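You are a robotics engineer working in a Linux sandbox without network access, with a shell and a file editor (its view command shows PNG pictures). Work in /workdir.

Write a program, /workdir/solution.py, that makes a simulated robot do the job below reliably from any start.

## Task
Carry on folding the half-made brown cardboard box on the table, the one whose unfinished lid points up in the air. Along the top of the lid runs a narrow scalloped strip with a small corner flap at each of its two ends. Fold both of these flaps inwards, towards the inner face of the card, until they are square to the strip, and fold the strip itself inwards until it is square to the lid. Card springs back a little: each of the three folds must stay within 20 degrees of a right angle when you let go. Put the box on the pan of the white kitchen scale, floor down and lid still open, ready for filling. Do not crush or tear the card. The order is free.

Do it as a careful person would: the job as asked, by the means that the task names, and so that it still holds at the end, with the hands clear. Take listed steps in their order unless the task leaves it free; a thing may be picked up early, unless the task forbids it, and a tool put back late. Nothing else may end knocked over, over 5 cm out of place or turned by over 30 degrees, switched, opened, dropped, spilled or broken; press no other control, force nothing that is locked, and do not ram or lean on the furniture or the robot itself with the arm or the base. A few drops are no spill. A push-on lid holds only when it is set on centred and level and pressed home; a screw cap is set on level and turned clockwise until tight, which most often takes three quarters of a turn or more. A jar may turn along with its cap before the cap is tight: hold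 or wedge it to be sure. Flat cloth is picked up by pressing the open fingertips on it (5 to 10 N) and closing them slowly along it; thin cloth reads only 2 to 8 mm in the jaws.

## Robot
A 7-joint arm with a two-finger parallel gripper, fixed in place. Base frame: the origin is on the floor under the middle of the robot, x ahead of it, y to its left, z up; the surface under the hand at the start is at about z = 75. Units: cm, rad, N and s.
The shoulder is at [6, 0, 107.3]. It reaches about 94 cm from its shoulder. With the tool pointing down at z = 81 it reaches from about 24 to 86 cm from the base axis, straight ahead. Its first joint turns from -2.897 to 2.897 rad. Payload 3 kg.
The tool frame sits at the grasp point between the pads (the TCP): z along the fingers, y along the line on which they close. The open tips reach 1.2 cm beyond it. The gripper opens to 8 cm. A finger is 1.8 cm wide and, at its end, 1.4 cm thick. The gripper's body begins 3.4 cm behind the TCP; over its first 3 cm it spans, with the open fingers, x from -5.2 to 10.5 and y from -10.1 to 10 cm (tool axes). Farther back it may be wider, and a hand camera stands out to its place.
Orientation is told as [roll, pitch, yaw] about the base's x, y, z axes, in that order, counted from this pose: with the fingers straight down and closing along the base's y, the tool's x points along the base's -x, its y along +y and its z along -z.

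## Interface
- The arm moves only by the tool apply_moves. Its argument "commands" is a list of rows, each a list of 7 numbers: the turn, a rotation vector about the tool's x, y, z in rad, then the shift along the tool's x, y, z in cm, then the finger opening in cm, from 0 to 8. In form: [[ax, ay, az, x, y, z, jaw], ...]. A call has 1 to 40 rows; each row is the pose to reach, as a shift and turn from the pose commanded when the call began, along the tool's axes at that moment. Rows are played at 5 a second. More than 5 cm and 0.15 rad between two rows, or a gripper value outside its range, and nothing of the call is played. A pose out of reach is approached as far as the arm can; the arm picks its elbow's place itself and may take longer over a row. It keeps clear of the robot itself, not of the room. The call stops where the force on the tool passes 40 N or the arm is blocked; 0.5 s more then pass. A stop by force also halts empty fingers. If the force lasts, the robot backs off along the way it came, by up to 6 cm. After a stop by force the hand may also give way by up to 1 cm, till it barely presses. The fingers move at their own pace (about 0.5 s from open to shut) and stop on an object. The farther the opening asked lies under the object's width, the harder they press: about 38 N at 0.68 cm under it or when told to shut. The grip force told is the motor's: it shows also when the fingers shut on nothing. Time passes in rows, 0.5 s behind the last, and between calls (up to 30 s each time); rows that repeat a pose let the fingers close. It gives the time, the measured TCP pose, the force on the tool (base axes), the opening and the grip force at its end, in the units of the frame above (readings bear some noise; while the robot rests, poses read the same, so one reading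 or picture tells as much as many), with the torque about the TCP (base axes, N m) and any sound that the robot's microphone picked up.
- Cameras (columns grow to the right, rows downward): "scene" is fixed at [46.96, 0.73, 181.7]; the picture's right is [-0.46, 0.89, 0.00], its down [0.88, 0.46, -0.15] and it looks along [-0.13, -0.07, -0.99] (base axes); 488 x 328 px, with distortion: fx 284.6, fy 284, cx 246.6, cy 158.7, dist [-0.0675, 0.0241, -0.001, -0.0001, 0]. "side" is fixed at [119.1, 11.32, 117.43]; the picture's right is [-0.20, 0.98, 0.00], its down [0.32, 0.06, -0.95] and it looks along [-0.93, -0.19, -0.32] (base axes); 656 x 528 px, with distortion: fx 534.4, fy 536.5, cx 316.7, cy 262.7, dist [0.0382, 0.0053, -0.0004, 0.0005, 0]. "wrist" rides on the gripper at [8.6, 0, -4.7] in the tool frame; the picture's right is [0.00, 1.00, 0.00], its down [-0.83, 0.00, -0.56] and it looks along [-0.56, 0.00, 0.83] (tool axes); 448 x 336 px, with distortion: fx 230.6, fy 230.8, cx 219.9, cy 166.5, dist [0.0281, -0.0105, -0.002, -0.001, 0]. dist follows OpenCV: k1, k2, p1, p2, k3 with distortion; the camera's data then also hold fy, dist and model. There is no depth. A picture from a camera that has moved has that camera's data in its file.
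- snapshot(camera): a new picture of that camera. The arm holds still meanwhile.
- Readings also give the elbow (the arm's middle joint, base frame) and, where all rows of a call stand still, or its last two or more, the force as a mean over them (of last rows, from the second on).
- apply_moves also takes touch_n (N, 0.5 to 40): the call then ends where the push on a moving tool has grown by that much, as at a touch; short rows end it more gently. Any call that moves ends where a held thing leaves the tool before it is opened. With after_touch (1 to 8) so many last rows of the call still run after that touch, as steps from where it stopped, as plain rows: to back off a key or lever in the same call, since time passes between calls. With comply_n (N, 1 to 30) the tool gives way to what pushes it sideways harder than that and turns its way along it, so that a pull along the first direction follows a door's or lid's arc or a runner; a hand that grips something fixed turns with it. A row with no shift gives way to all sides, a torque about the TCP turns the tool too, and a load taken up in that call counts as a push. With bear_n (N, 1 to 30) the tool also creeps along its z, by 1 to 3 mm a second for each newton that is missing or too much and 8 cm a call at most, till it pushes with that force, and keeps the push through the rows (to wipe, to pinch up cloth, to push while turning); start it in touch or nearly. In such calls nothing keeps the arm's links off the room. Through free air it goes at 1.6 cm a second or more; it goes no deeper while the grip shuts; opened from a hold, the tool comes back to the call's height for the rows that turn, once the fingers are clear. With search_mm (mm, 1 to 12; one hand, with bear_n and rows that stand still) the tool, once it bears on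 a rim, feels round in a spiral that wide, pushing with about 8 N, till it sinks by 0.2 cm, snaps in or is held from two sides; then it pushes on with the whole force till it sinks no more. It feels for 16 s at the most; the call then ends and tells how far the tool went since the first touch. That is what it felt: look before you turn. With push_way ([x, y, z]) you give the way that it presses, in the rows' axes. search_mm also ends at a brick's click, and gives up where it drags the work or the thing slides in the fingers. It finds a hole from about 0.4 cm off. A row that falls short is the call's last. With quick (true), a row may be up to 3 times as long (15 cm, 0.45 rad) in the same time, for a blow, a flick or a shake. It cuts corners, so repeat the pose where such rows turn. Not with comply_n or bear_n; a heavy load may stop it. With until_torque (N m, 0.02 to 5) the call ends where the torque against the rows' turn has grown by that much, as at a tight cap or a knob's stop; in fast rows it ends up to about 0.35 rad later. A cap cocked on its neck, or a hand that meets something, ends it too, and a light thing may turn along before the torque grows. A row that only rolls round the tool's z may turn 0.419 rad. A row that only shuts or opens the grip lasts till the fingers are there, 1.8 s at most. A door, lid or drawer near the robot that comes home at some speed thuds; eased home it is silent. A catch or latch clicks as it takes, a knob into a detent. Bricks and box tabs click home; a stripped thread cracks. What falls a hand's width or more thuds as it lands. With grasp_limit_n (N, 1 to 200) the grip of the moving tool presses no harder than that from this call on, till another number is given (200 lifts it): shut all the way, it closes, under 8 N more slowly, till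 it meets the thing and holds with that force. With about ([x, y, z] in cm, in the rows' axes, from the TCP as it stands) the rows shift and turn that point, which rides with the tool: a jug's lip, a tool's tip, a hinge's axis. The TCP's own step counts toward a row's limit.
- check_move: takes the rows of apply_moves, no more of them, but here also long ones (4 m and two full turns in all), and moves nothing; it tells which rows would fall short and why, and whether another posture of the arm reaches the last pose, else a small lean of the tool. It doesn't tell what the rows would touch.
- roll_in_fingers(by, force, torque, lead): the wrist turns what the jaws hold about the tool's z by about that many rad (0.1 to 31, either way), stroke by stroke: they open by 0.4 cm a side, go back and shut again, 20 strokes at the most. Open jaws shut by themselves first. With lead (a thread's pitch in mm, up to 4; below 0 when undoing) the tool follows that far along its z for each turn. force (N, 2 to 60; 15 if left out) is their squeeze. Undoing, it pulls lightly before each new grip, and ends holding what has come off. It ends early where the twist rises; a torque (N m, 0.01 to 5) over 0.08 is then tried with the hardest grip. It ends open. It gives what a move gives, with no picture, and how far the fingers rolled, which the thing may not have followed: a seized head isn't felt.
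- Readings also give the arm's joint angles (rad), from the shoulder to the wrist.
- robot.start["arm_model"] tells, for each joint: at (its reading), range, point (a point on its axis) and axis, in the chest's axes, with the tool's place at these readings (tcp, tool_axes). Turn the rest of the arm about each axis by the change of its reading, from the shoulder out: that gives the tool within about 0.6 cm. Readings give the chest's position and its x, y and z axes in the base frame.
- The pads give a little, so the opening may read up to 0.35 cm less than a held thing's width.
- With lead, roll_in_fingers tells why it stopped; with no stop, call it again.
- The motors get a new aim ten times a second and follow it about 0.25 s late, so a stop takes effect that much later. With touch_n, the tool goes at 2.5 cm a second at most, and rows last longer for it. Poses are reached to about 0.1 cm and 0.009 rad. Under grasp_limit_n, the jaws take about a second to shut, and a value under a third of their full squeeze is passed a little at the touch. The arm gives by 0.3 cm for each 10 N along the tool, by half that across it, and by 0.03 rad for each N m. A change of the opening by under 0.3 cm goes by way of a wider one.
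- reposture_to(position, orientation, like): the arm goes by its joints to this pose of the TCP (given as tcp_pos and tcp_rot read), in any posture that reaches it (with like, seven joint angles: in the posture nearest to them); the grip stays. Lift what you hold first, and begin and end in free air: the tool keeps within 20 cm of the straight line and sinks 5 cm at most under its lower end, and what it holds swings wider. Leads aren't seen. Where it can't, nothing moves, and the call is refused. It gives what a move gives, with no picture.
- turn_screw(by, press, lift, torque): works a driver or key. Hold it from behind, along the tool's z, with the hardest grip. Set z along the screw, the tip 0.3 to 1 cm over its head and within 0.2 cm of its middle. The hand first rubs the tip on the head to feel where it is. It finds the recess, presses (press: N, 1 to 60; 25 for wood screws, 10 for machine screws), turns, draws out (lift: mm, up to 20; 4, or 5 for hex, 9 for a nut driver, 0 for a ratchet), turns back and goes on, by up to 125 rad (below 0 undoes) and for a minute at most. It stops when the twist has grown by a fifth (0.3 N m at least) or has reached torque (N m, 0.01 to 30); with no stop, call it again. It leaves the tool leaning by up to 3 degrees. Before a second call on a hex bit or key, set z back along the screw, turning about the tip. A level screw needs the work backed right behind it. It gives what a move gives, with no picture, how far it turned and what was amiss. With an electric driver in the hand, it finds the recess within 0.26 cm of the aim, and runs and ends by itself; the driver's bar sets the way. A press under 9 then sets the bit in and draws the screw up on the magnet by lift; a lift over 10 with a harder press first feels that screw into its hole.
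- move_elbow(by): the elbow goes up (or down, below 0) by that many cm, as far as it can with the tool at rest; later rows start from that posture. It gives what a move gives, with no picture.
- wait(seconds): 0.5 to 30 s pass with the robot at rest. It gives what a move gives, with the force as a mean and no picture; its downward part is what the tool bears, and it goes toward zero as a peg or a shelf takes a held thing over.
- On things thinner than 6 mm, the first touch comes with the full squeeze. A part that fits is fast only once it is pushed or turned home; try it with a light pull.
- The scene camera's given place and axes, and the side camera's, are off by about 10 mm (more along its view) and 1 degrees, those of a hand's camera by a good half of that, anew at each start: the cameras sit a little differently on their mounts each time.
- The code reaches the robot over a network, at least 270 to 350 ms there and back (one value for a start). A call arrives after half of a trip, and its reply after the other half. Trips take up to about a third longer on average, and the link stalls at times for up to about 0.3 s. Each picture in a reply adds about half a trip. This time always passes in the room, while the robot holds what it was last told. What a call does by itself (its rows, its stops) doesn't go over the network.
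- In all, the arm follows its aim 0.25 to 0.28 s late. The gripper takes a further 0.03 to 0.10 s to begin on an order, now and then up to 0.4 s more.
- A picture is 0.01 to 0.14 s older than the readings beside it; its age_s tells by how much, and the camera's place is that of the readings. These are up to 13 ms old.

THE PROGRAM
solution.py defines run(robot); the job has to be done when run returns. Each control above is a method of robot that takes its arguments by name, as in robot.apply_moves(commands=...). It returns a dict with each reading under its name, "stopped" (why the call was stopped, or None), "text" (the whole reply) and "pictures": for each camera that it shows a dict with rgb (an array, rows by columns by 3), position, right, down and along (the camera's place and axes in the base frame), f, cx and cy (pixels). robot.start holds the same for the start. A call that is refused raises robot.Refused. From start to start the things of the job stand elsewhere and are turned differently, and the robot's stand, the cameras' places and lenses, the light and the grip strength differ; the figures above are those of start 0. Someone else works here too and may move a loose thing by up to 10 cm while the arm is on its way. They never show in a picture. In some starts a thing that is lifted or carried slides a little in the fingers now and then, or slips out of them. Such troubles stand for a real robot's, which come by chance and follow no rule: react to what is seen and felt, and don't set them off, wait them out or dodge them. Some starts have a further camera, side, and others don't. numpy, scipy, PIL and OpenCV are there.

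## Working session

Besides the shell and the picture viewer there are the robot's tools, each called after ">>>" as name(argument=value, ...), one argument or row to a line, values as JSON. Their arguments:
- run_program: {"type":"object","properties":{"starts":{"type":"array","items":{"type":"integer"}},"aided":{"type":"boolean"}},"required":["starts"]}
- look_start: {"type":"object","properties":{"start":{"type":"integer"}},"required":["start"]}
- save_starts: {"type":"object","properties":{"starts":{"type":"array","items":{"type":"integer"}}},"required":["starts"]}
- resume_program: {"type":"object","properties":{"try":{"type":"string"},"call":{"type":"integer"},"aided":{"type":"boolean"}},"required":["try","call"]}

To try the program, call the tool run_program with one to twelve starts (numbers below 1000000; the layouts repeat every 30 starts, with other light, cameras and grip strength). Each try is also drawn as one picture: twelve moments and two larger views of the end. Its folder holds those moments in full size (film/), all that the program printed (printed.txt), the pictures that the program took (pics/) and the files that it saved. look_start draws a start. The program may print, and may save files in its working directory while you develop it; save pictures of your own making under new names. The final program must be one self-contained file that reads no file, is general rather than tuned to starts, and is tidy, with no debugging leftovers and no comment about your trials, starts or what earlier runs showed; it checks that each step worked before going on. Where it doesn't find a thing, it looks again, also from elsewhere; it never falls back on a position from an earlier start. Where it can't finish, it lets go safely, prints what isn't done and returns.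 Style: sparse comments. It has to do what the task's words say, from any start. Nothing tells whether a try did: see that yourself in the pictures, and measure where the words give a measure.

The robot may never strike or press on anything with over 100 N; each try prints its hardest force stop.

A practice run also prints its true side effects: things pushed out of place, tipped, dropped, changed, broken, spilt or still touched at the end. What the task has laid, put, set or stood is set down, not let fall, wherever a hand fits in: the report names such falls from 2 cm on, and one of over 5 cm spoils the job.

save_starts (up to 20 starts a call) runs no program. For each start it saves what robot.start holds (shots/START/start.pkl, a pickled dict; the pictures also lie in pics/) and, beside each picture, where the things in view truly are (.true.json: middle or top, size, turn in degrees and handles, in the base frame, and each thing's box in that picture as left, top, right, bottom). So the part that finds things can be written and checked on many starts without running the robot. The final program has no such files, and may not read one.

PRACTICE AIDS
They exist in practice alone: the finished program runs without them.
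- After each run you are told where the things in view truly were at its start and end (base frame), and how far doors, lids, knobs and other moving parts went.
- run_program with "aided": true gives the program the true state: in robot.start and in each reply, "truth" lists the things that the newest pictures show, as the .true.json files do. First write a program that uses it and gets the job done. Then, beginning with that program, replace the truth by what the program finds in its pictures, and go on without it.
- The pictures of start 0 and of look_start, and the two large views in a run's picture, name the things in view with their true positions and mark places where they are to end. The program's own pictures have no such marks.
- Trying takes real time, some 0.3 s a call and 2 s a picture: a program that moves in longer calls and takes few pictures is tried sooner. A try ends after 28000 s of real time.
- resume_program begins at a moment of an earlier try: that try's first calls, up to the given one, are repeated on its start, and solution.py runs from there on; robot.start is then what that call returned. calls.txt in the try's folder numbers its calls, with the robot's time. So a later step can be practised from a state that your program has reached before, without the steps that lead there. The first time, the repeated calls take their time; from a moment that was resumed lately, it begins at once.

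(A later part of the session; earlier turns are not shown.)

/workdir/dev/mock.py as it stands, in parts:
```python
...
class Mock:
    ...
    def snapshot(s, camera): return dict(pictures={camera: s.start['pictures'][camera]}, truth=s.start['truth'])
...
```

>>> run_program(
  starts=[67,68,69,70,71,74,84,87,79,126],
)

```text
start 67: the program ran to its end; ended at 266 s after 116 calls; force stops 0; side effects: none; picture: runs/094_start67/film.png
truly, at the start (base frame, cm): right lid corner flap middle [28.4, 35.1, 95.9], turned to 10.0 degrees (shut 90.0, open 0.0); left lid corner flap middle [30.1, 14.5, 95.9], turned to 10.0 degrees (shut 90.0, open 0.0); front lid skirt middle [28.9, 24.8, 96.0], turned to 30.0 degrees (shut 90.0, open 0.0); half-folded box middle [38.1, 25.5, 75.0], turned 5.0 degrees; kitchen scale pan top [47.2, 54.3, 76.8], turned -45.0 degrees; lid right locking tongue middle [27.8, 35.4, 92.1], turned to -0.0 degrees (shut 11.0, open 0.0); lid panel middle [29.5, 24.8, 87.9], turned to -0.0 degrees (shut 90.0, open 0.0); right lid skirt middle [28.7, 35.3, 87.5], turned to -0.0 degrees (shut 90.0, open 0.0); lid left locking tongue middle [29.5, 14.2, 92.1], turned to -0.0 degrees (shut 11.0, open 0.0); left lid skirt middle [30.4, 14.4, 87.5], turned to -0.0 degrees (shut 90.0, open 0.0); front right locking tongue middle [41.0, 33.3, 79.6], turned to 25.0 degrees (shut 25.0, open 0.0); back right locking tongue middle [34.0, 33.2, 79.4], turned to -0.0 degrees (shut 25.0, open 0.0); back right corner flap middle [33.4, 32.9, 78.8], turned to 93.0 degrees (shut 90.0, open 0.0); front right corner flap middle [40.5, 33.6, 78.5], turned to 90.0 degrees (shut 90.0, open 0.0); right wall middle [37.5, 33.5, 78.3],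 turned to 90.0 degrees (shut 90.0, open 0.0); front wall middle [44.1, 26.0, 78.5], turned to 90.0 degrees (shut 90.0, open 0.0)
truly, at the end (base frame, cm): right lid corner flap middle [54.4, 49.6, 93.5], turned to 89.9 degrees (shut 90.0, open 0.0); left lid corner flap middle [43.0, 61.4, 93.5], turned to 89.3 degrees (shut 90.0, open 0.0); front lid skirt middle [48.6, 55.4, 95.7], turned to 81.2 degrees (shut 90.0, open 0.0); half-folded box middle [47.4, 54.3, 76.8], turned -136.0 degrees; kitchen scale pan top [47.2, 54.3, 76.8], turned -45.0 degrees; lid right locking tongue middle [57.8, 49.5, 94.0], turned to 0.0 degrees (shut 11.0, open 0.0); lid left locking tongue middle [43.1, 64.8, 94.0], turned to 0.0 degrees (shut 11.0, open 0.0); lid panel middle [51.1, 57.8, 89.8], turned to 16.3 degrees (shut 90.0, open 0.0); right lid skirt middle [58.5, 50.3, 89.4], turned to 0.1 degrees (shut 90.0, open 0.0); left lid skirt middle [43.9, 65.5, 89.4], turned to 0.1 degrees (shut 90.0, open 0.0); back right locking tongue middle [55.5, 51.0, 81.2], turned to -0.0 degrees (shut 25.0, open 0.0); front right locking tongue middle [50.1, 46.5, 81.4], turned to 25.0 degrees (shut 25.0, open 0.0); back wall middle [51.9, 58.6, 80.3], turned to 86.3 degrees (shut 90.0, open 0.0); back right corner flap middle [55.3, 51.2, 80.3], turned to 93.0 degrees (shut 90.0, open 0.0); right wall middle [53.0, 48.5, 80.1], turned to 90.0 degrees (shut 90.0, open 0.0); front left locking tongue middle [39.8, 57.2, 81.4], turned to 25.0 degrees (shut 25.0, open 0.0)
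truly, parts that move: right lid corner flap turns from 90 (shut) to 0 (open) degrees: 10 at the start, 10 to 90.1 on the way, 89.9 at the end; left lid corner flap turns from 90 (shut) to 0 (open) degrees: 10 at the start, 10 to 89.3 on the way, 89.3 at the end; front lid skirt turns from 90 (shut) to 0 (open) degrees: 30 at the start, 21.1 to 90 on the way, 81.2 at the end; lid right locking tongue turns from 11 (shut) to 0 (open) degrees: -0 at the start, -0 to -0 on the way, 0 at the end; lid panel turns from 90 (shut) to 0 (open) degrees: -0 at the start, -0 to 23.5 on the way, 16.3 at the end; right lid skirt turns from 90 (shut) to 0 (open) degrees: -0 at the start, -0 to 0.1 on the way, 0.1 at the end; lid left locking tongue turns from 11 (shut) to 0 (open) degrees: -0 at the start, -0 to -0 on the way, 0 at the end; left lid skirt turns from 90 (shut) to 0 (open) degrees: -0 at the start, -0 to 0.1 on the way, 0.1 at the end
Done: the three folds are square and the box stands on the scale.

start 68: the program ran to its end; ended at 259 s after 102 calls; force stops 0; side effects: none; picture: runs/094_start68/film.png
truly, at the start (base frame, cm): right lid corner flap middle [47.5, 29.4, 95.9], turned to 10.0 degrees (shut 90.0, open 0.0); left lid corner flap middle [68.2, 29.5, 95.9], turned to 10.0 degrees (shut 90.0, open 0.0); front lid skirt middle [57.8, 29.1, 96.0], turned to 30.0 degrees (shut 90.0, open 0.0); half-folded box middle [57.8, 37.9, 75.0], turned 90.0 degrees; kitchen scale pan top [15.0, 66.8, 76.8], turned 0.0 degrees; lid right locking tongue middle [47.2, 28.7, 92.2], turned to -0.0 degrees (shut 11.0, open 0.0); lid left locking tongue middle [68.4, 28.7, 92.2], turned to -0.0 degrees (shut 11.0, open 0.0); lid panel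 middle [57.8, 29.5, 88.0], turned to -0.0 degrees (shut 90.0, open 0.0); right lid skirt middle [47.3, 29.6, 87.5], turned to -0.0 degrees (shut 90.0, open 0.0); left lid skirt middle [68.3, 29.6, 87.5], turned to -0.0 degrees (shut 90.0, open 0.0)
truly, at the end (base frame, cm): right lid corner flap middle [23.5, 68.6, 93.5], turned to 90.1 degrees (shut 90.0, open 0.0); left lid corner flap middle [7.1, 68.9, 93.5], turned to 89.5 degrees (shut 90.0, open 0.0); front lid skirt middle [15.3, 68.6, 95.7], turned to 81.2 degrees (shut 90.0, open 0.0); half-folded box middle [15.2, 66.9, 76.8], turned -91.0 degrees; kitchen scale pan top [15.0, 66.8, 76.8], turned 0.0 degrees; lid right locking tongue middle [26.0, 70.9, 94.0], turned to 0.0 degrees (shut 11.0, open 0.0); lid left locking tongue middle [4.7, 71.4, 94.0], turned to 0.0 degrees (shut 11.0, open 0.0); lid panel middle [15.4, 72.1, 89.8], turned to 16.6 degrees (shut 90.0, open 0.0); right lid skirt middle [25.9, 71.9, 89.4], turned to 0.2 degrees (shut 90.0, open 0.0); left lid skirt middle [4.8, 72.4, 89.4], turned to 0.2 degrees (shut 90.0, open 0.0); back right locking tongue middle [23.3, 70.2, 81.2], turned to 0.0 degrees (shut 25.0, open 0.0); back wall middle [15.4, 73.2, 80.3], turned to 85.8 degrees (shut 90.0, open 0.0); back right corner flap middle [23.0, 70.3, 80.4], turned to 93.0 degrees (shut 90.0, open 0.0); front left locking tongue middle [7.7, 63.6, 81.4], turned to 25.0 degrees (shut 25.0, open 0.0); right wall middle [23.2, 66.7, 80.1], turned to 90.0 degrees (shut 90.0, open 0.0); front right corner flap middle [23.0, 63.7, 80.3], turned to 90.0 degrees (shut 90.0, open 0.0)
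truly, parts that move: right lid corner flap turns from 90 (shut) to 0 (open) degrees: 10 at the start, 10 to 90.3 on the way, 90.1 at the end; left lid corner flap turns from 90 (shut) to 0 (open) degrees: 10 at the start, 10 to 90.4 on the way, 89.5 at the end; front lid skirt turns from 90 (shut) to 0 (open) degrees: 30 at the start, 29.2 to 91.3 on the way, 81.2 at the end; lid right locking tongue turns from 11 (shut) to 0 (open) degrees: -0 at the start, -0 to -0 on the way, 0 at the end; lid left locking tongue turns from 11 (shut) to 0 (open) degrees: -0 at the start, -0 to -0 on the way, 0 at the end; lid panel turns from 90 (shut) to 0 (open) degrees: -0 at the start, -0 to 24.2 on the way, 16.6 at the end; right lid skirt turns from 90 (shut) to 0 (open) degrees: -0 at the start, -0 to 0.2 on the way, 0.2 at the end; left lid skirt turns from 90 (shut) to 0 (open) degrees: -0 at the start, -0 to 0.2 on the way, 0.2 at the end
Done: the three folds are square and the box stands on the scale.

start 69: the program ran to its end; ended at 239 s after 100 calls; force stops 0; side effects: none; picture: runs/094_start69/film.png
truly, at the start (base frame, cm): right lid corner flap middle [56.3, 17.2, 95.9], turned to 10.0 degrees (shut 90.0, open 0.0); left lid corner flap middle [37.8, 26.3, 95.9], turned to 10.0 degrees (shut 90.0, open 0.0); front lid skirt middle [47.2, 22.1, 96.0], turned to 30.0 degrees (shut 90.0, open 0.0); half-folded box middle [43.3, 14.2, 75.0], turned -116.0 degrees; kitchen scale pan top [41.5, 55.6, 76.8], turned -45.0 degrees; lid right locking tongue middle [56.9, 17.8, 92.2], turned to -0.0 degrees (shut 11.0, open 0.0); right lid skirt middle [56.5, 17.0, 87.5], turned to -0.0 degrees (shut 90.0, open 0.0); lid panel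 middle [47.1, 21.7, 88.0], turned to -0.0 degrees (shut 90.0, open 0.0); front right locking tongue middle [48.5, 7.8, 79.6], turned to 25.0 degrees (shut 25.0, open 0.0); front right corner flap middle [49.0, 8.0, 78.5], turned to 90.0 degrees (shut 90.0, open 0.0); right wall middle [50.5, 10.7, 78.3], turned to 90.0 degrees (shut 90.0, open 0.0); left lid skirt middle [37.6, 26.3, 87.5], turned to -0.0 degrees (shut 90.0, open 0.0); back right corner flap middle [52.0, 14.4, 78.8], turned to 93.0 degrees (shut 90.0, open 0.0); front wall middle [40.7, 8.8, 78.5], turned to 90.0 degrees (shut 90.0, open 0.0); back wall middle [46.3, 20.2, 78.5], turned to 79.5 degrees (shut 90.0, open 0.0); front left locking tongue middle [35.1, 14.4, 79.6], turned to 25.0 degrees (shut 25.0, open 0.0)
truly, at the end (base frame, cm): right lid corner flap middle [49.0, 51.7, 93.8], turned to 89.0 degrees (shut 90.0, open 0.0); left lid corner flap middle [37.2, 63.2, 93.8], turned to 89.7 degrees (shut 90.0, open 0.0); front lid skirt middle [43.1, 57.5, 96.0], turned to 80.7 degrees (shut 90.0, open 0.0); half-folded box middle [41.5, 55.9, 76.8], turned -134.0 degrees; kitchen scale pan top [41.5, 55.6, 76.8], turned -45.0 degrees; lid right locking tongue middle [52.4, 51.8, 94.1], turned to 0.0 degrees (shut 11.0, open 0.0); lid left locking tongue middle [37.2, 66.7, 94.1], turned to 0.0 degrees (shut 11.0, open 0.0); lid panel middle [45.3, 59.7, 89.9], turned to 11.3 degrees (shut 90.0, open 0.0); right lid skirt middle [52.8, 52.4, 89.4], turned to 0.1 degrees (shut 90.0, open 0.0); left lid skirt middle [37.8, 67.1, 89.4], turned to 0.1 degrees (shut 90.0, open 0.0); back wall middle [45.8, 60.3, 80.3], turned to 87.5 degrees (shut 90.0, open 0.0); front right locking tongue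 middle [44.4, 48.2, 81.4], turned to 25.0 degrees (shut 25.0, open 0.0); back right corner flap middle [49.4, 53.0, 80.3], turned to 93.0 degrees (shut 90.0, open 0.0); back left locking tongue middle [38.2, 64.0, 81.2], turned to 0.0 degrees (shut 25.0, open 0.0); right wall middle [47.2, 50.3, 80.1], turned to 90.0 degrees (shut 90.0, open 0.0); front left locking tongue middle [33.7, 58.6, 81.4], turned to 25.0 degrees (shut 25.0, open 0.0)
truly, parts that move: right lid corner flap turns from 90 (shut) to 0 (open) degrees: 10 at the start, 8 to 90.2 on the way, 89 at the end; left lid corner flap turns from 90 (shut) to 0 (open) degrees: 10 at the start, 10 to 89.9 on the way, 89.7 at the end; front lid skirt turns from 90 (shut) to 0 (open) degrees: 30 at the start, 27.2 to 91.3 on the way, 80.7 at the end; lid right locking tongue turns from 11 (shut) to 0 (open) degrees: -0 at the start, -0 to -0 on the way, 0 at the end; right lid skirt turns from 90 (shut) to 0 (open) degrees: -0 at the start, -0 to 0.1 on the way, 0.1 at the end; lid panel turns from 90 (shut) to 0 (open) degrees: -0 at the start, -0 to 20.1 on the way, 11.3 at the end; front right locking tongue turns from 25 (shut) to 0 (open) degrees: 25 at the start, 25 to 25 on the way, 25 at the end; front right corner flap turns from 90 (shut) to 0 (open) degrees: 90 at the start, 90 to 90 on the way, 90 at the end
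Done: the three folds are square and the box stands on the scale.

start 70: the program ran to its end; ended at 288 s after 124 calls; force stops 0; side effects: none; picture: runs/094_start70/film.png
truly, at the start (base frame, cm): right lid corner flap middle [20.7, 23.2, 95.9], turned to 10.0 degrees (shut 90.0, open 0.0); left lid corner flap middle [38.8, 13.1, 95.9], turned to 10.0 degrees (shut 90.0, open 0.0); front lid skirt middle [29.6, 17.8, 96.0], turned to 30.0 degrees (shut 90.0, open 0.0); half-folded box middle [33.9, 25.5, 75.0], turned 61.0 degrees; kitchen scale pan top [29.9, 51.1, 76.8], turned -45.0 degrees; lid left locking tongue middle [38.7, 12.3, 92.2], turned to -0.0 degrees (shut 11.0, open 0.0); left lid skirt middle [39.0, 13.2, 87.5], turned to -0.0 degrees (shut 90.0, open 0.0); lid panel middle [29.8, 18.2, 88.0], turned to -0.0 degrees (shut 90.0, open 0.0); front left locking tongue middle [42.1, 25.0, 79.6], turned to 25.0 degrees (shut 25.0, open 0.0); lid right locking tongue middle [20.1, 22.7, 92.2], turned to -0.0 degrees (shut 11.0, open 0.0); front left corner flap middle [42.2, 24.4, 78.5], turned to 90.0 degrees (shut 90.0, open 0.0); left wall middle [40.9, 21.6, 78.3], turned to 90.0 degrees (shut 90.0, open 0.0); back left locking tongue middle [39.2, 18.6, 79.4], turned to 0.0 degrees (shut 25.0, open 0.0); front wall middle [36.8, 30.8, 78.5], turned to 90.0 degrees (shut 90.0, open 0.0); back left corner flap middle [38.7, 18.3, 78.8], turned to 93.0 degrees (shut 90.0, open 0.0); right lid skirt middle [20.6, 23.4, 87.5], turned to -0.0 degrees (shut 90.0, open 0.0)
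truly, at the end (base frame, cm): right lid corner flap middle [23.1, 55.8, 93.7], turned to 89.4 degrees (shut 90.0, open 0.0); left lid corner flap middle [34.6, 44.1, 93.7], turned to 90.3 degrees (shut 90.0, open 0.0); front lid skirt middle [28.8, 49.9, 95.8], turned to 80.9 degrees (shut 90.0, open 0.0); half-folded box middle [30.1, 51.1, 76.8], turned 44.0 degrees; kitchen scale pan top [29.9, 51.1, 76.8], turned -45.0 degrees; lid right locking tongue middle [19.6, 55.8, 94.1], turned to 0.0 degrees (shut 11.0, open 0.0); lid panel middle [26.5, 47.6, 89.9], turned to 12.4 degrees (shut 90.0, open 0.0); lid left locking tongue middle [34.5, 40.6, 94.1], turned to 0.0 degrees (shut 11.0, open 0.0); right lid skirt middle [19.1, 55.1, 89.4], turned to 0.1 degrees (shut 90.0, open 0.0); left lid skirt middle [33.8, 40.0, 89.4], turned to 0.1 degrees (shut 90.0, open 0.0); back right locking tongue middle [22.0, 54.4, 81.2], turned to 0.0 degrees (shut 25.0, open 0.0); back wall middle [25.7, 46.9, 80.3], turned to 88.4 degrees (shut 90.0, open 0.0); back right corner flap middle [22.3, 54.2, 80.2], turned to 93.0 degrees (shut 90.0, open 0.0); front right locking tongue middle [27.4, 58.9, 81.4], turned to 25.0 degrees (shut 25.0, open 0.0); right wall middle [24.5, 56.8, 80.1], turned to 90.0 degrees (shut 90.0, open 0.0); front right corner flap middle [26.8, 58.9, 80.3], turned to 90.0 degrees (shut 90.0, open 0.0)
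truly, parts that move: right lid corner flap turns from 90 (shut) to 0 (open) degrees: 10 at the start, 10 to 89.7 on the way, 89.4 at the end; left lid corner flap turns from 90 (shut) to 0 (open) degrees: 10 at the start, 10 to 91.3 on the way, 90.3 at the end; front lid skirt turns from 90 (shut) to 0 (open) degrees: 30 at the start, 25.8 to 91.1 on the way, 80.9 at the end; lid left locking tongue turns from 11 (shut) to 0 (open) degrees: -0 at the start, -0 to -0 on the way, 0 at the end; left lid skirt turns from 90 (shut) to 0 (open) degrees: -0 at the start, -0 to 0.1 on the way, 0.1 at the end; lid panel turns from 90 (shut) to 0 (open) degrees: -0 at the start, -0 to 20.9 on the way, 12.4 at the end; front left locking tongue turns from 25 (shut) to 0 (open) degrees: 25 at the start, 25 to 25 on the way, 25 at the end; lid right locking tongue turns from 11 (shut) to 0 (open) degrees: -0 at the start, -0 to -0 on the way, 0 at the end
Looking again, as the box slid in the fingers.
Done: the three folds are square and the box stands on the scale.

start 71: the program ran to its end; ended at 295 s after 129 calls; force stops 0; side effects: none; picture: runs/094_start71/film.png
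truly, at the start (base frame, cm): right lid corner flap middle [51.6, 9.9, 95.9], turned to 10.0 degrees (shut 90.0, open 0.0); left lid corner flap middle [68.1, 22.3, 95.9], turned to 10.0 degrees (shut 90.0, open 0.0); front lid skirt middle [60.1, 15.8, 96.0], turned to 30.0 degrees (shut 90.0, open 0.0); half-folded box middle [54.8, 22.8, 75.0], turned 127.0 degrees; kitchen scale pan top [43.3, 50.4, 76.8], turned -45.0 degrees; lid right locking tongue middle [51.8, 9.1, 92.2], turned to -0.0 degrees (shut 11.0, open 0.0); kitchen scale tare button middle [39.9, 39.2, 76.9], slid to -0.0 (shut 0.0, open 0.2)
truly, at the end (base frame, cm): right lid corner flap middle [34.8, 53.6, 93.5], turned to 90.3 degrees (shut 90.0, open 0.0); left lid corner flap middle [46.6, 42.2, 93.5], turned to 90.6 degrees (shut 90.0, open 0.0); front lid skirt middle [40.8, 47.9, 95.7], turned to 83.7 degrees (shut 90.0, open 0.0); half-folded box middle [43.2, 50.5, 76.8], turned 46.0 degrees; kitchen scale pan top [43.3, 50.4, 76.8], turned -45.0 degrees; lid left locking tongue middle [46.7, 38.8, 93.9], turned to 0.0 degrees (shut 11.0, open 0.0); lid right locking tongue middle [31.4, 53.6, 93.9], turned to 0.0 degrees (shut 11.0, open 0.0); lid panel middle [38.6, 45.7, 89.7], turned to 23.2 degrees (shut 90.0, open 0.0); left lid skirt middle [46.1, 38.3, 89.2], turned to 0.1 degrees (shut 90.0, open 0.0); right lid skirt middle [31.0, 52.9, 89.2], turned to 0.1 degrees (shut 90.0, open 0.0); front left locking tongue middle [51.0, 47.9, 81.4], turned to 25.0 degrees (shut 25.0, open 0.0); back left locking tongue middle [46.6, 42.4, 81.2], turned to -0.0 degrees (shut 25.0, open 0.0); front right locking tongue middle [40.3, 58.2, 81.4], turned to 25.0 degrees (shut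 25.0, open 0.0); back left corner flap middle [45.9, 42.2, 80.7], turned to 93.0 degrees (shut 90.0, open 0.0); front wall middle [47.4, 54.8, 80.3], turned to 90.0 degrees (shut 90.0, open 0.0); back right locking tongue middle [35.1, 53.6, 81.2], turned to 0.0 degrees (shut 25.0, open 0.0)
truly, parts that move: right lid corner flap turns from 90 (shut) to 0 (open) degrees: 10 at the start, 9.3 to 91.2 on the way, 90.3 at the end; left lid corner flap turns from 90 (shut) to 0 (open) degrees: 10 at the start, 10 to 91.4 on the way, 90.6 at the end; front lid skirt turns from 90 (shut) to 0 (open) degrees: 30 at the start, 28.2 to 91.2 on the way, 83.7 at the end; lid right locking tongue turns from 11 (shut) to 0 (open) degrees: -0 at the start, -0 to -0 on the way, 0 at the end; kitchen scale tare button slides from 0 (shut) to 2 (open) mm: -0 at the start, -0 to -0 on the way, -0 at the end; lid left locking tongue turns from 11 (shut) to 0 (open) degrees: -0 at the start, -0 to -0 on the way, 0 at the end; lid panel turns from 90 (shut) to 0 (open) degrees: -0 at the start, -0 to 26.6 on the way, 23.2 at the end; left lid skirt turns from 90 (shut) to 0 (open) degrees: -0 at the start, -0 to 0.1 on the way, 0.1 at the end
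Done: the three folds are square and the box stands on the scale.

start 74: the program ran to its end; ended at 267 s after 115 calls; force stops 0; side effects: none; picture: runs/094_start74/film.png
truly, at the start (base frame, cm): right lid corner flap middle [25.3, 18.0, 95.9], turned to 10.0 degrees (shut 90.0, open 0.0); left lid corner flap middle [41.6, 30.8, 95.9], turned to 10.0 degrees (shut 90.0, open 0.0); front lid skirt middle [33.7, 24.1, 96.0], turned to 30.0 degrees (shut 90.0, open 0.0); half-folded box middle [28.2, 31.0, 75.0], turned 128.0 degrees; kitchen scale pan top [40.3, 54.4, 76.8], turned -45.0 degrees; lid left locking tongue middle [42.2, 30.4, 92.2], turned to -0.0 degrees (shut 11.0, open 0.0); left lid skirt middle [41.6, 31.0, 87.5], turned to -0.0 degrees (shut 90.0, open 0.0); lid panel middle [33.4, 24.5, 88.0], turned to -0.0 degrees (shut 90.0, open 0.0); lid right locking tongue middle [25.6, 17.3, 92.2], turned to -0.0 degrees (shut 11.0, open 0.0); front left locking tongue middle [31.9, 38.4, 79.6], turned to 25.0 degrees (shut 25.0, open 0.0); front left corner flap middle [32.5, 38.3, 78.5], turned to 90.0 degrees (shut 90.0, open 0.0); left wall middle [34.5, 36.0, 78.3], turned to 90.0 degrees (shut 90.0, open 0.0); front wall middle [24.5, 35.8, 78.5], turned to 90.0 degrees (shut 90.0, open 0.0); kitchen scale tare button middle [36.8, 43.2, 76.9], slid to -0.0 (shut 0.0, open 0.2); right lid skirt middle [25.1, 18.0, 87.5], turned to -0.0 degrees (shut 90.0, open 0.0); back left corner flap middle [36.7, 32.7, 78.8], turned to 93.0 degrees (shut 90.0, open 0.0)
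truly, at the end (base frame, cm): right lid corner flap middle [33.2, 59.2, 93.6], turned to 89.4 degrees (shut 90.0, open 0.0); left lid corner flap middle [44.6, 47.4, 93.6], turned to 89.4 degrees (shut 90.0, open 0.0); front lid skirt middle [38.9, 53.4, 95.7], turned to 80.7 degrees (shut 90.0, open 0.0); half-folded box middle [40.2, 54.6, 76.8], turned 44.0 degrees; kitchen scale pan top [40.3, 54.4, 76.8], turned -45.0 degrees; lid right locking tongue middle [29.7, 59.3, 94.0], turned to 0.0 degrees (shut 11.0, open 0.0); lid panel middle [36.5, 51.0, 89.8], turned to 15.8 degrees (shut 90.0, open 0.0); lid left locking tongue middle [44.5, 44.0, 94.0], turned to 0.0 degrees (shut 11.0, open 0.0); right lid skirt middle [29.1, 58.5, 89.4], turned to 0.1 degrees (shut 90.0, open 0.0); left lid skirt middle [43.8, 43.4, 89.4], turned to 0.1 degrees (shut 90.0, open 0.0); back right locking tongue middle [32.1, 57.9, 81.2], turned to 0.0 degrees (shut 25.0, open 0.0); back wall middle [35.7, 50.3, 80.3], turned to 86.3 degrees (shut 90.0, open 0.0); back right corner flap middle [32.3, 57.6, 80.3], turned to 93.0 degrees (shut 90.0, open 0.0); right wall middle [34.6, 60.3, 80.1], turned to 90.0 degrees (shut 90.0, open 0.0); front right corner flap middle [37.0, 62.4, 80.3], turned to 90.0 degrees (shut 90.0, open 0.0); back left corner flap middle [43.0, 46.6, 80.3], turned to 93.0 degrees (shut 90.0, open 0.0)
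truly, parts that move: right lid corner flap turns from 90 (shut) to 0 (open) degrees: 10 at the start, 9.2 to 90.1 on the way, 89.4 at the end; left lid corner flap turns from 90 (shut) to 0 (open) degrees: 10 at the start, 9.4 to 90.3 on the way, 89.4 at the end; front lid skirt turns from 90 (shut) to 0 (open) degrees: 30 at the start, 27.9 to 91.3 on the way, 80.7 at the end; lid left locking tongue turns from 11 (shut) to 0 (open) degrees: -0 at the start, -0 to -0 on the way, 0 at the end; left lid skirt turns from 90 (shut) to 0 (open) degrees: -0 at the start, -0 to 0.1 on the way, 0.1 at the end; lid panel turns from 90 (shut) to 0 (open) degrees: -0 at the start, -0 to 23 on the way, 15.8 at the end; lid right locking tongue turns from 11 (shut) to 0 (open) degrees: -0 at the start, -0 to -0 on the way, 0 at the end; front left locking tongue turns from 25 (shut) to 0 (open) degrees: 25 at the start, 25 to 25 on the way, 25 at the end
Done: the three folds are square and the box stands on the scale.

start 84: the program ran to its end; ended at 246 s after 100 calls; force stops 0; side effects: none; picture: runs/094_start84/film.png
truly, at the start (base frame, cm): right lid corner flap middle [43.8, 24.3, 95.9], turned to 10.0 degrees (shut 90.0, open 0.0); left lid corner flap middle [35.4, 5.4, 95.9], turned to 10.0 degrees (shut 90.0, open 0.0); front lid skirt middle [39.3, 15.0, 96.0], turned to 30.0 degrees (shut 90.0, open 0.0); half-folded box middle [47.3, 11.4, 75.0], turned -24.0 degrees; kitchen scale pan top [37.7, 62.5, 76.8], turned -45.0 degrees; lid right locking tongue middle [43.2, 24.8, 92.2], turned to -0.0 degrees (shut 11.0, open 0.0); right lid skirt middle [44.0, 24.4, 87.5], turned to -0.0 degrees (shut 90.0, open 0.0); lid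 panel middle [39.6, 14.8, 88.0], turned to -0.0 degrees (shut 90.0, open 0.0); lid left locking tongue middle [34.6, 5.4, 92.2], turned to -0.0 degrees (shut 11.0, open 0.0); left lid skirt middle [35.4, 5.1, 87.5], turned to -0.0 degrees (shut 90.0, open 0.0); back right locking tongue middle [47.3, 20.1, 79.4], turned to -0.0 degrees (shut 25.0, open 0.0); back right corner flap middle [46.8, 20.0, 78.8], turned to 93.0 degrees (shut 90.0, open 0.0); back wall middle [41.2, 14.1, 78.5], turned to 79.5 degrees (shut 90.0, open 0.0); kitchen scale tare button middle [34.2, 51.2, 76.9], slid to -0.0 (shut 0.0, open 0.2); right wall middle [50.5, 18.7, 78.3], turned to 90.0 degrees (shut 90.0, open 0.0); front right locking tongue middle [53.5, 16.8, 79.6], turned to 25.0 degrees (shut 25.0, open 0.0)
truly, at the end (base frame, cm): right lid corner flap middle [42.3, 69.4, 93.5], turned to 89.8 degrees (shut 90.0, open 0.0); left lid corner flap middle [30.4, 58.0, 93.5], turned to 89.4 degrees (shut 90.0, open 0.0); front lid skirt middle [36.5, 63.6, 95.6], turned to 81.2 degrees (shut 90.0, open 0.0); half-folded box middle [37.6, 62.5, 76.8], turned -46.0 degrees; kitchen scale pan top [37.7, 62.5, 76.8], turned -45.0 degrees; lid left locking tongue middle [27.0, 58.1, 94.0], turned to 0.0 degrees (shut 11.0, open 0.0); lid right locking tongue middle [42.4, 72.8, 94.0], turned to 0.0 degrees (shut 11.0, open 0.0); lid panel middle [34.0, 66.2, 89.8], turned to 17.7 degrees (shut 90.0, open 0.0); left lid skirt middle [26.3, 59.0, 89.3], turned to 0.2 degrees (shut 90.0, open 0.0); right lid skirt middle [41.5, 73.5, 89.3], turned to 0.2 degrees (shut 90.0, open 0.0); front left locking tongue middle [34.6, 54.8, 81.4], turned to 25.0 degrees (shut 25.0, open 0.0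); front right locking tongue middle [45.4, 65.1, 81.4], turned to 25.0 degrees (shut 25.0, open 0.0); back right locking tongue middle [40.9, 70.5, 81.2], turned to -0.0 degrees (shut 25.0, open 0.0); back wall middle [33.2, 67.0, 80.3], turned to 85.5 degrees (shut 90.0, open 0.0); front wall middle [41.7, 58.1, 80.3], turned to 90.0 degrees (shut 90.0, open 0.0); back left corner flap middle [29.5, 59.8, 80.4], turned to 93.0 degrees (shut 90.0, open 0.0)
truly, parts that move: right lid corner flap turns from 90 (shut) to 0 (open) degrees: 10 at the start, 10 to 90 on the way, 89.8 at the end; left lid corner flap turns from 90 (shut) to 0 (open) degrees: 10 at the start, 9.7 to 89.6 on the way, 89.4 at the end; front lid skirt turns from 90 (shut) to 0 (open) degrees: 30 at the start, 26.9 to 91.2 on the way, 81.2 at the end; lid right locking tongue turns from 11 (shut) to 0 (open) degrees: -0 at the start, -0 to -0 on the way, 0 at the end; right lid skirt turns from 90 (shut) to 0 (open) degrees: -0 at the start, -0 to 0.2 on the way, 0.2 at the end; lid panel turns from 90 (shut) to 0 (open) degrees: -0 at the start, -0 to 25.9 on the way, 17.7 at the end; lid left locking tongue turns from 11 (shut) to 0 (open) degrees: -0 at the start, -0 to -0 on the way, 0 at the end; left lid skirt turns from 90 (shut) to 0 (open) degrees: -0 at the start, -0 to 0.2 on the way, 0.2 at the end
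Done: the three folds are square and the box stands on the scale.

start 87: the program ran to its end; ended at 263 s after 116 calls; force stops 0; side effects: none; picture: runs/094_start87/film.png
truly, at the start (base frame, cm): right lid corner flap middle [49.5, 2.4, 95.9], turned to 10.0 degrees (shut 90.0, open 0.0); left lid corner flap middle [58.1, 21.2, 95.9], turned to 10.0 degrees (shut 90.0, open 0.0); front lid skirt middle [54.1, 11.6, 96.0], turned to 30.0 degrees (shut 90.0, open 0.0); half-folded box middle [46.1, 15.3, 75.0], turned 156.0 degrees; kitchen scale pan top [32.1, 46.2, 76.8], turned -45.0 degrees; lid right locking tongue middle [50.0, 1.8, 92.2], turned to -0.0 degrees (shut 11.0, open 0.0); right lid skirt middle [49.3, 2.2, 87.5], turned to -0.0 degrees (shut 90.0, open 0.0); lid panel middle [53.7, 11.8, 88.0], turned to -0.0 degrees (shut 90.0, open 0.0); lid left locking tongue middle [58.9, 21.1, 92.2], turned to -0.0 degrees (shut 11.0, open 0.0); left lid skirt middle [58.0, 21.4, 87.5], turned to -0.0 degrees (shut 90.0, open 0.0); front right locking tongue middle [39.8, 9.9, 79.6], turned to 25.0 degrees (shut 25.0, open 0.0); front right corner flap middle [40.1, 9.4, 78.5], turned to 90.0 degrees (shut 90.0, open 0.0); back right corner flap middle [46.5, 6.6, 78.8], turned to 93.0 degrees (shut 90.0, open 0.0); right wall middle [42.8, 8.0, 78.3], turned to 90.0 degrees (shut 90.0, open 0.0); front wall middle [40.6, 17.8, 78.5], turned to 90.0 degrees (shut 90.0, open 0.0); back wall middle [52.1, 12.5, 78.5], turned to 79.5 degrees (shut 90.0, open 0.0)
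truly, at the end (base frame, cm): right lid corner flap middle [40.0, 42.8, 94.0], turned to 89.8 degrees (shut 90.0, open 0.0); left lid corner flap middle [28.4, 54.3, 94.0], turned to 90.2 degrees (shut 90.0, open 0.0); front lid skirt middle [34.3, 48.7, 96.2], turned to 82.0 degrees (shut 90.0, open 0.0); half-folded box middle [31.9, 46.3, 76.8], turned -135.0 degrees; kitchen scale pan top [32.1, 46.2, 76.8], turned -45.0 degrees; lid left locking tongue middle [28.4, 57.8, 94.2], turned to 0.0 degrees (shut 11.0, open 0.0); lid panel middle [36.2, 50.5, 89.9], turned to 9.3 degrees (shut 90.0, open 0.0); lid right locking tongue middle [43.4, 42.8, 94.2], turned to 0.0 degrees (shut 11.0, open 0.0); left lid skirt middle [28.7, 58.0, 89.5], turned to 0.1 degrees (shut 90.0, open 0.0); right lid skirt middle [43.7, 43.2, 89.5], turned to 0.1 degrees (shut 90.0, open 0.0); front left locking tongue middle [24.2, 49.0, 81.4], turned to 25.0 degrees (shut 25.0, open 0.0); back left locking tongue middle [28.7, 54.4, 81.2], turned to 0.0 degrees (shut 25.0, open 0.0); back left corner flap middle [29.0, 54.2, 80.4], turned to 93.0 degrees (shut 90.0, open 0.0); front left corner flap middle [24.2, 49.6, 80.3], turned to 90.0 degrees (shut 90.0, open 0.0); left wall middle [26.2, 51.9, 80.1], turned to 90.0 degrees (shut 90.0, open 0.0); back wall middle [36.3, 50.7, 80.3], turned to 85.5 degrees (shut 90.0, open 0.0)
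truly, parts that move: right lid corner flap turns from 90 (shut) to 0 (open) degrees: 10 at the start, 9.2 to 90.2 on the way, 89.8 at the end; left lid corner flap turns from 90 (shut) to 0 (open) degrees: 10 at the start, 9.7 to 90.7 on the way, 90.2 at the end; front lid skirt turns from 90 (shut) to 0 (open) degrees: 30 at the start, 26.5 to 91.2 on the way, 82 at the end; lid right locking tongue turns from 11 (shut) to 0 (open) degrees: -0 at the start, -0 to -0 on the way, 0 at the end; right lid skirt turns from 90 (shut) to 0 (open) degrees: -0 at the start, -0 to 0.1 on the way, 0.1 at the end; lid panel turns from 90 (shut) to 0 (open) degrees: -0 at the start, -0 to 18.6 on the way, 9.3 at the end; lid left locking tongue turns from 11 (shut) to 0 (open) degrees: -0 at the start, -0 to -0 on the way, 0 at the end; left lid skirt turns from 90 (shut) to 0 (open) degrees: -0 at the start, -0 to 0.1 on the way, 0.1 at the end
Done: the three folds are square and the box stands on the scale.

start 79: the program ran to its end; ended at 297 s after 118 calls; force stops 0; side effects: none; picture: runs/094_start79/film.png
truly, at the start (base frame, cm): right lid corner flap middle [26.1, -30.0, 95.9], turned to 10.0 degrees (shut 90.0, open 0.0); left lid corner flap middle [29.6, -50.4, 95.9], turned to 10.0 degrees (shut 90.0, open 0.0); front lid skirt middle [27.5, -40.3, 96.0], turned to 30.0 degrees (shut 90.0, open 0.0); half-folded box middle [36.2, -38.8, 75.0], turned 10.0 degrees; kitchen scale pan top [67.4, 10.0, 76.8], turned -90.0 degrees; lid right locking tongue middle [25.3, -29.9, 92.2], turned to -0.0 degrees (shut 11.0, open 0.0); right lid skirt middle [26.2, -29.8, 87.5], turned to -0.0 degrees (shut 90.0, open 0.0); lid panel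 middle [27.9, -40.2, 88.0], turned to -0.0 degrees (shut 90.0, open 0.0); front right locking tongue middle [38.4, -30.9, 79.6], turned to 25.0 degrees (shut 25.0, open 0.0); back right locking tongue middle [31.4, -31.5, 79.4], turned to -0.0 degrees (shut 25.0, open 0.0); front right corner flap middle [37.9, -30.6, 78.5], turned to 90.0 degrees (shut 90.0, open 0.0); back right corner flap middle [31.0, -31.9, 78.8], turned to 93.0 degrees (shut 90.0, open 0.0); right wall middle [34.8, -30.9, 78.3], turned to 90.0 degrees (shut 90.0, open 0.0); lid left locking tongue middle [29.0, -50.8, 92.2], turned to -0.0 degrees (shut 11.0, open 0.0); front wall middle [42.1, -37.8, 78.5], turned to 90.0 degrees (shut 90.0, open 0.0); left lid skirt middle [29.8, -50.6, 87.5], turned to -0.0 degrees (shut 90.0, open 0.0)
truly, at the end (base frame, cm): right lid corner flap middle [66.0, 18.3, 93.4], turned to 90.1 degrees (shut 90.0, open 0.0); left lid corner flap middle [65.6, 1.9, 93.4], turned to 89.7 degrees (shut 90.0, open 0.0); front lid skirt middle [66.0, 10.1, 95.6], turned to 81.1 degrees (shut 90.0, open 0.0); half-folded box middle [67.5, 10.1, 76.8], turned -1.0 degrees; kitchen scale pan top [67.4, 10.0, 76.8], turned -90.0 degrees; lid right locking tongue middle [63.6, 20.8, 93.9], turned to 0.0 degrees (shut 11.0, open 0.0); lid panel middle [62.4, 10.2, 89.8], turned to 19.1 degrees (shut 90.0, open 0.0); lid left locking tongue middle [63.2, -0.5, 93.9], turned to 0.0 degrees (shut 11.0, open 0.0); right lid skirt middle [62.5, 20.7, 89.3], turned to 0.2 degrees (shut 90.0, open 0.0); left lid skirt middle [62.0, -0.3, 89.3], turned to 0.2 degrees (shut 90.0, open 0.0); back wall middle [61.2, 10.2, 80.3], turned to 84.7 degrees (shut 90.0, open 0.0);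 back right corner flap middle [64.0, 17.8, 80.4], turned to 93.0 degrees (shut 90.0, open 0.0); front right locking tongue middle [71.2, 17.5, 81.4], turned to 25.0 degrees (shut 25.0, open 0.0); right wall middle [67.7, 18.1, 80.1], turned to 90.0 degrees (shut 90.0, open 0.0); back left locking tongue middle [63.9, 2.1, 81.2], turned to 0.0 degrees (shut 25.0, open 0.0); front right corner flap middle [70.8, 17.8, 80.3], turned to 89.9 degrees (shut 90.0, open 0.0)
truly, parts that move: right lid corner flap turns from 90 (shut) to 0 (open) degrees: 10 at the start, 10 to 90.1 on the way, 90.1 at the end; left lid corner flap turns from 90 (shut) to 0 (open) degrees: 10 at the start, 9.2 to 90.5 on the way, 89.7 at the end; front lid skirt turns from 90 (shut) to 0 (open) degrees: 30 at the start, 21.7 to 91 on the way, 81.1 at the end; lid right locking tongue turns from 11 (shut) to 0 (open) degrees: -0 at the start, -0 to -0 on the way, 0 at the end; right lid skirt turns from 90 (shut) to 0 (open) degrees: -0 at the start, -0 to 0.2 on the way, 0.2 at the end; lid panel turns from 90 (shut) to 0 (open) degrees: -0 at the start, -0 to 27 on the way, 19.1 at the end; front right locking tongue turns from 25 (shut) to 0 (open) degrees: 25 at the start, 25 to 25 on the way, 25 at the end; back right locking tongue turns from 25 (shut) to 0 (open) degrees: -0 at the start, -0 to -0 on the way, 0 at the end
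Done: the three folds are square and the box stands on the scale.

start 126: the program ran to its end; ended at 266 s after 98 calls; force stops 0; side effects: none; picture: runs/094_start126/film.png
truly, at the start (base frame, cm): right lid corner flap middle [42.5, 60.6, 95.9], turned to 10.0 degrees (shut 90.0, open 0.0); left lid corner flap middle [49.1, 41.0, 95.9], turned to 10.0 degrees (shut 90.0, open 0.0); front lid skirt middle [45.5, 50.7, 96.0], turned to 30.0 degrees (shut 90.0, open 0.0); half-folded box middle [53.8, 53.5, 75.0], turned 19.0 degrees; kitchen scale pan top [25.0, 74.7, 76.8], turned 0.0 degrees; lid left locking tongue middle [48.5, 40.5, 92.2], turned to -0.0 degrees (shut 11.0, open 0.0); left lid skirt middle [49.3, 40.9, 87.5], turned to -0.0 degrees (shut 90.0, open 0.0); lid panel middle [45.8, 50.8, 88.0], turned to -0.0 degrees (shut 90.0, open 0.0); lid right locking tongue middle [41.7, 60.6, 92.2], turned to -0.0 degrees (shut 11.0, open 0.0); right lid skirt middle [42.6, 60.8, 87.5], turned to -0.0 degrees (shut 90.0, open 0.0); back left corner flap middle [52.5, 44.9, 78.8], turned to 93.0 degrees (shut 90.0, open 0.0); back wall middle [47.5, 51.4, 78.5], turned to 79.5 degrees (shut 90.0, open 0.0); left wall middle [56.4, 45.9, 78.3], turned to 90.0 degrees (shut 90.0, open 0.0); front left locking tongue middle [59.5, 47.6, 79.6], turned to 25.0 degrees (shut 25.0, open 0.0); front left corner flap middle [59.2, 47.1, 78.5], turned to 90.0 degrees (shut 90.0, open 0.0); back right locking tongue middle [47.9, 60.0, 79.4], turned to -0.0 degrees (shut 25.0, open 0.0)
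truly, at the end (base frame, cm): right lid corner flap middle [51.0, 66.4, 78.1], turned to 90.3 degrees (shut 90.0, open 0.0); left lid corner flap middle [50.9, 82.9, 78.1], turned to 89.1 degrees (shut 90.0, open 0.0); front lid skirt middle [52.1, 74.6, 76.2], turned to 39.5 degrees (shut 90.0, open 0.0); half-folded box middle [25.2, 74.6, 77.0], turned -180.0 degrees; kitchen scale pan top [25.0, 74.7, 76.8], turned 0.0 degrees; back right locking tongue middle [28.6, 66.6, 81.5], turned to -0.0 degrees (shut 25.0, open 0.0); front right locking tongue middle [21.6, 67.1, 81.4], turned to 25.0 degrees (shut 25.0, open 0.0); right wall middle [25.1, 66.6, 80.3], turned to 90.0 degrees (shut 90.0, open 0.0); front right corner flap middle [22.0, 66.8, 80.4], turned to 90.0 degrees (shut 90.0, open 0.0); back right corner flap middle [34.8, 66.9, 79.4], turned to 93.0 degrees (shut 90.0, open 0.0); front wall middle [19.1, 74.6, 80.3], turned to 90.0 degrees (shut 90.0, open 0.0); back left locking tongue middle [28.6, 82.6, 81.5], turned to 0.0 degrees (shut 25.0, open 0.0); front left locking tongue middle [21.6, 82.1, 81.4], turned to 25.0 degrees (shut 25.0, open 0.0); kitchen scale tare button middle [30.5, 64.3, 76.9], slid to -0.0 (shut 0.0, open 0.2); left wall middle [25.1, 82.6, 80.3], turned to 90.0 degrees (shut 90.0, open 0.0); front left corner flap middle [22.0, 82.4, 80.4], turned to 90.0 degrees (shut 90.0, open 0.0)
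truly, parts that move: right lid corner flap turns from 90 (shut) to 0 (open) degrees: 10 at the start, 10 to 90.8 on the way, 90.3 at the end; left lid corner flap turns from 90 (shut) to 0 (open) degrees: 10 at the start, 10 to 90.2 on the way, 89.1 at the end; front lid skirt turns from 90 (shut) to 0 (open) degrees: 30 at the start, 25.2 to 53.3 on the way, 39.5 at the end; lid left locking tongue turns from 11 (shut) to 0 (open) degrees: -0 at the start, -0 to -0 on the way, -0 at the end; left lid skirt turns from 90 (shut) to 0 (open) degrees: -0 at the start, -0 to -0 on the way, -0 at the end; lid panel turns from 90 (shut) to 0 (open) degrees: -0 at the start, -0 to 8.1 on the way, 1.5 at the end; lid right locking tongue turns from 11 (shut) to 0 (open) degrees: -0 at the start, -0.1 to -0 on the way, -0.1 at the end; right lid skirt turns from 90 (shut) to 0 (open) degrees: -0 at the start, -0 to 0.2 on the way, 0.2 at the end
Not done: raising the lid, which has fallen back.
```

View /workdir/runs/094_start126/film.png

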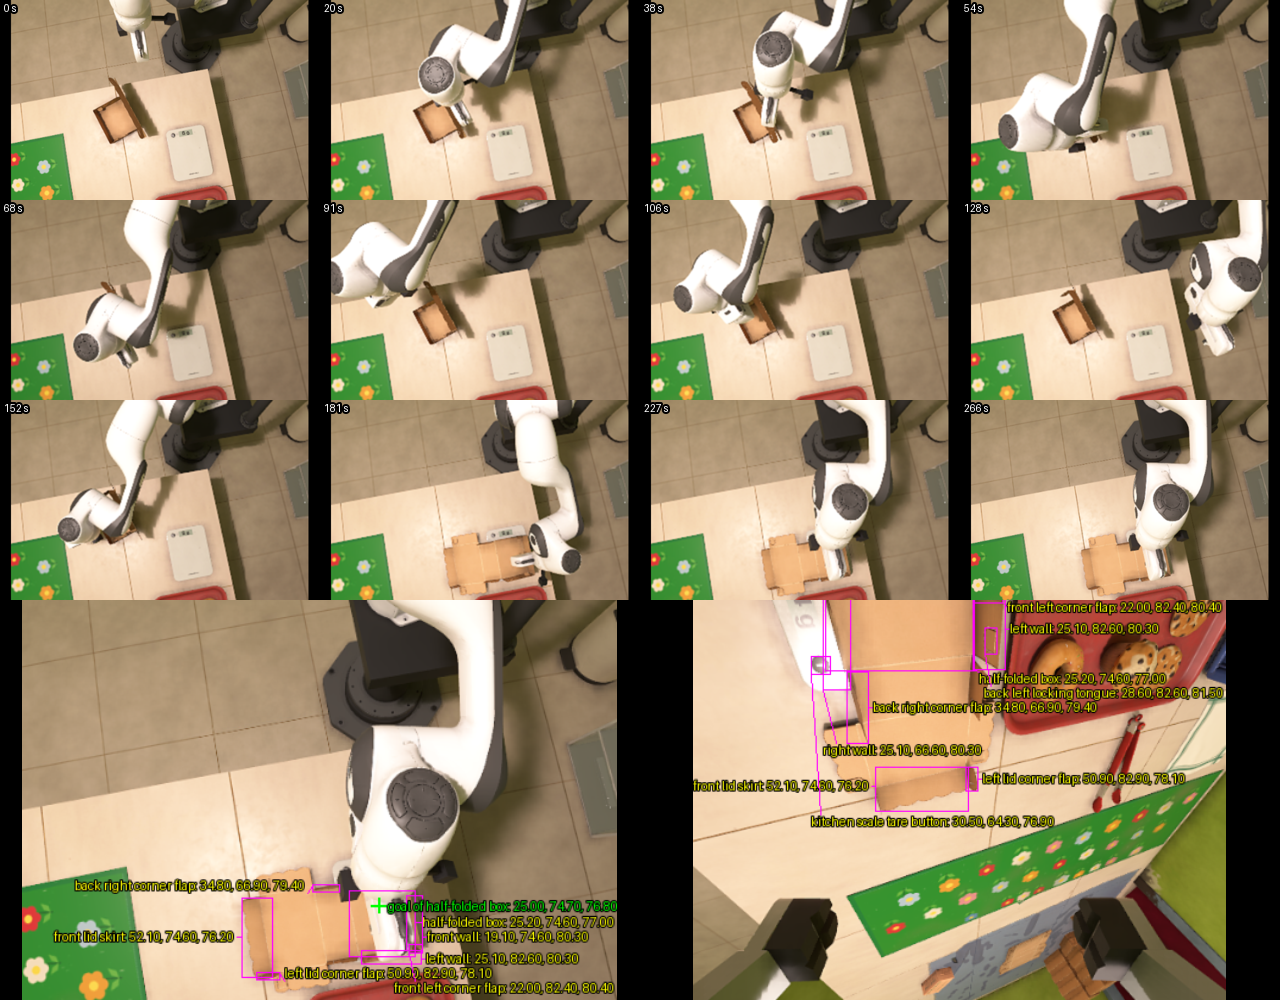

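```bash
cd /workdir/runs; for d in 094_start126 090_start96; do echo == $d; sed -n '40,125p' $d/calls.txt | awk '{printf "%s:%s:%s ", $1,int($2),substr($4,1,1)}'; echo; done
```

```text
== 094_start126
40:91:r 41:92:a 42:92:c 43:93:s 44:95:a 45:96:s 46:97:a 47:105:a 48:107:a 49:108:a 50:109:a 51:111:r 52:113:a 53:113:s 54:117:r 55:117:s 56:121:r 57:122:s 58:128:r 59:128:s 60:133:r 61:134:s 62:138:r 63:138:s 64:142:r 65:143:a 66:143:c 67:144:s 68:151:a 69:152:s 70:155:a 71:156:a 72:164:a 73:181:a 74:181:s 75:182:a 76:186:a 77:189:a 78:190:a 79:194:a 80:195:a 81:197:r 82:198:s 83:201:r 84:202:s 85:206:r 86:206:s 87:226:r 88:227:s 89:231:r 90:232:s 91:235:r 92:236:s 93:256:r 94:256:s 95:260:r 96:260:s 97:264:r 98:265:s 
== 090_start96
40:91:a 41:91:s 42:95:r 43:95:s 44:100:r 45:100:s 46:105:r 47:106:s 48:110:r 49:110:s 50:114:r 51:114:s 52:119:r 53:120:a 54:120:c 55:120:s 56:128:a 57:128:s 58:132:a 59:133:a 60:141:a 61:157:a 62:158:s 63:159:a 64:162:a 65:165:a 66:166:a 67:170:a 68:171:a 69:173:r 70:174:s 71:177:r 72:178:s 73:182:r 74:182:s 75:191:r 76:193:a 77:193:c 78:193:s 79:198:a 80:204:a 81:205:a 82:207:a 83:209:r 84:210:a 85:210:s 86:214:r 87:214:s 88:219:r 89:219:s 90:225:r 91:226:a 92:226:c 93:226:s 94:229:a 95:230:s 96:231:a 97:239:a 98:240:a 99:242:a 100:243:a 101:246:r 102:247:a 103:248:s 104:252:r 105:252:s 106:256:r 107:256:s 108:262:r 109:263:a 110:264:c 111:264:s 112:270:a 113:272:a 114:273:a 115:276:r 116:277:a 117:277:s 118:281:r 119:281:s 120:285:r 121:286:s 
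```

```bash
cd /workdir && cat > solution.py <<'E'
def run(robot):
    print(robot.start['text'][:200].replace('\n', '; '))
    T = {}
    for c in ('scene', 'wrist'):
        o = robot.snapshot(camera=c)
        for t in o.get('truth') or []: T[t['name']] = t
    for n in ('half-folded box', 'back wall', 'lid panel', 'front lid skirt'): print(n, {k: v for k, v in T.get(n, {}).items() if k in ('centre', 'tilt', 'foot_top_z', 'now', 'yaw')})
E
```

```text
(no output)
```

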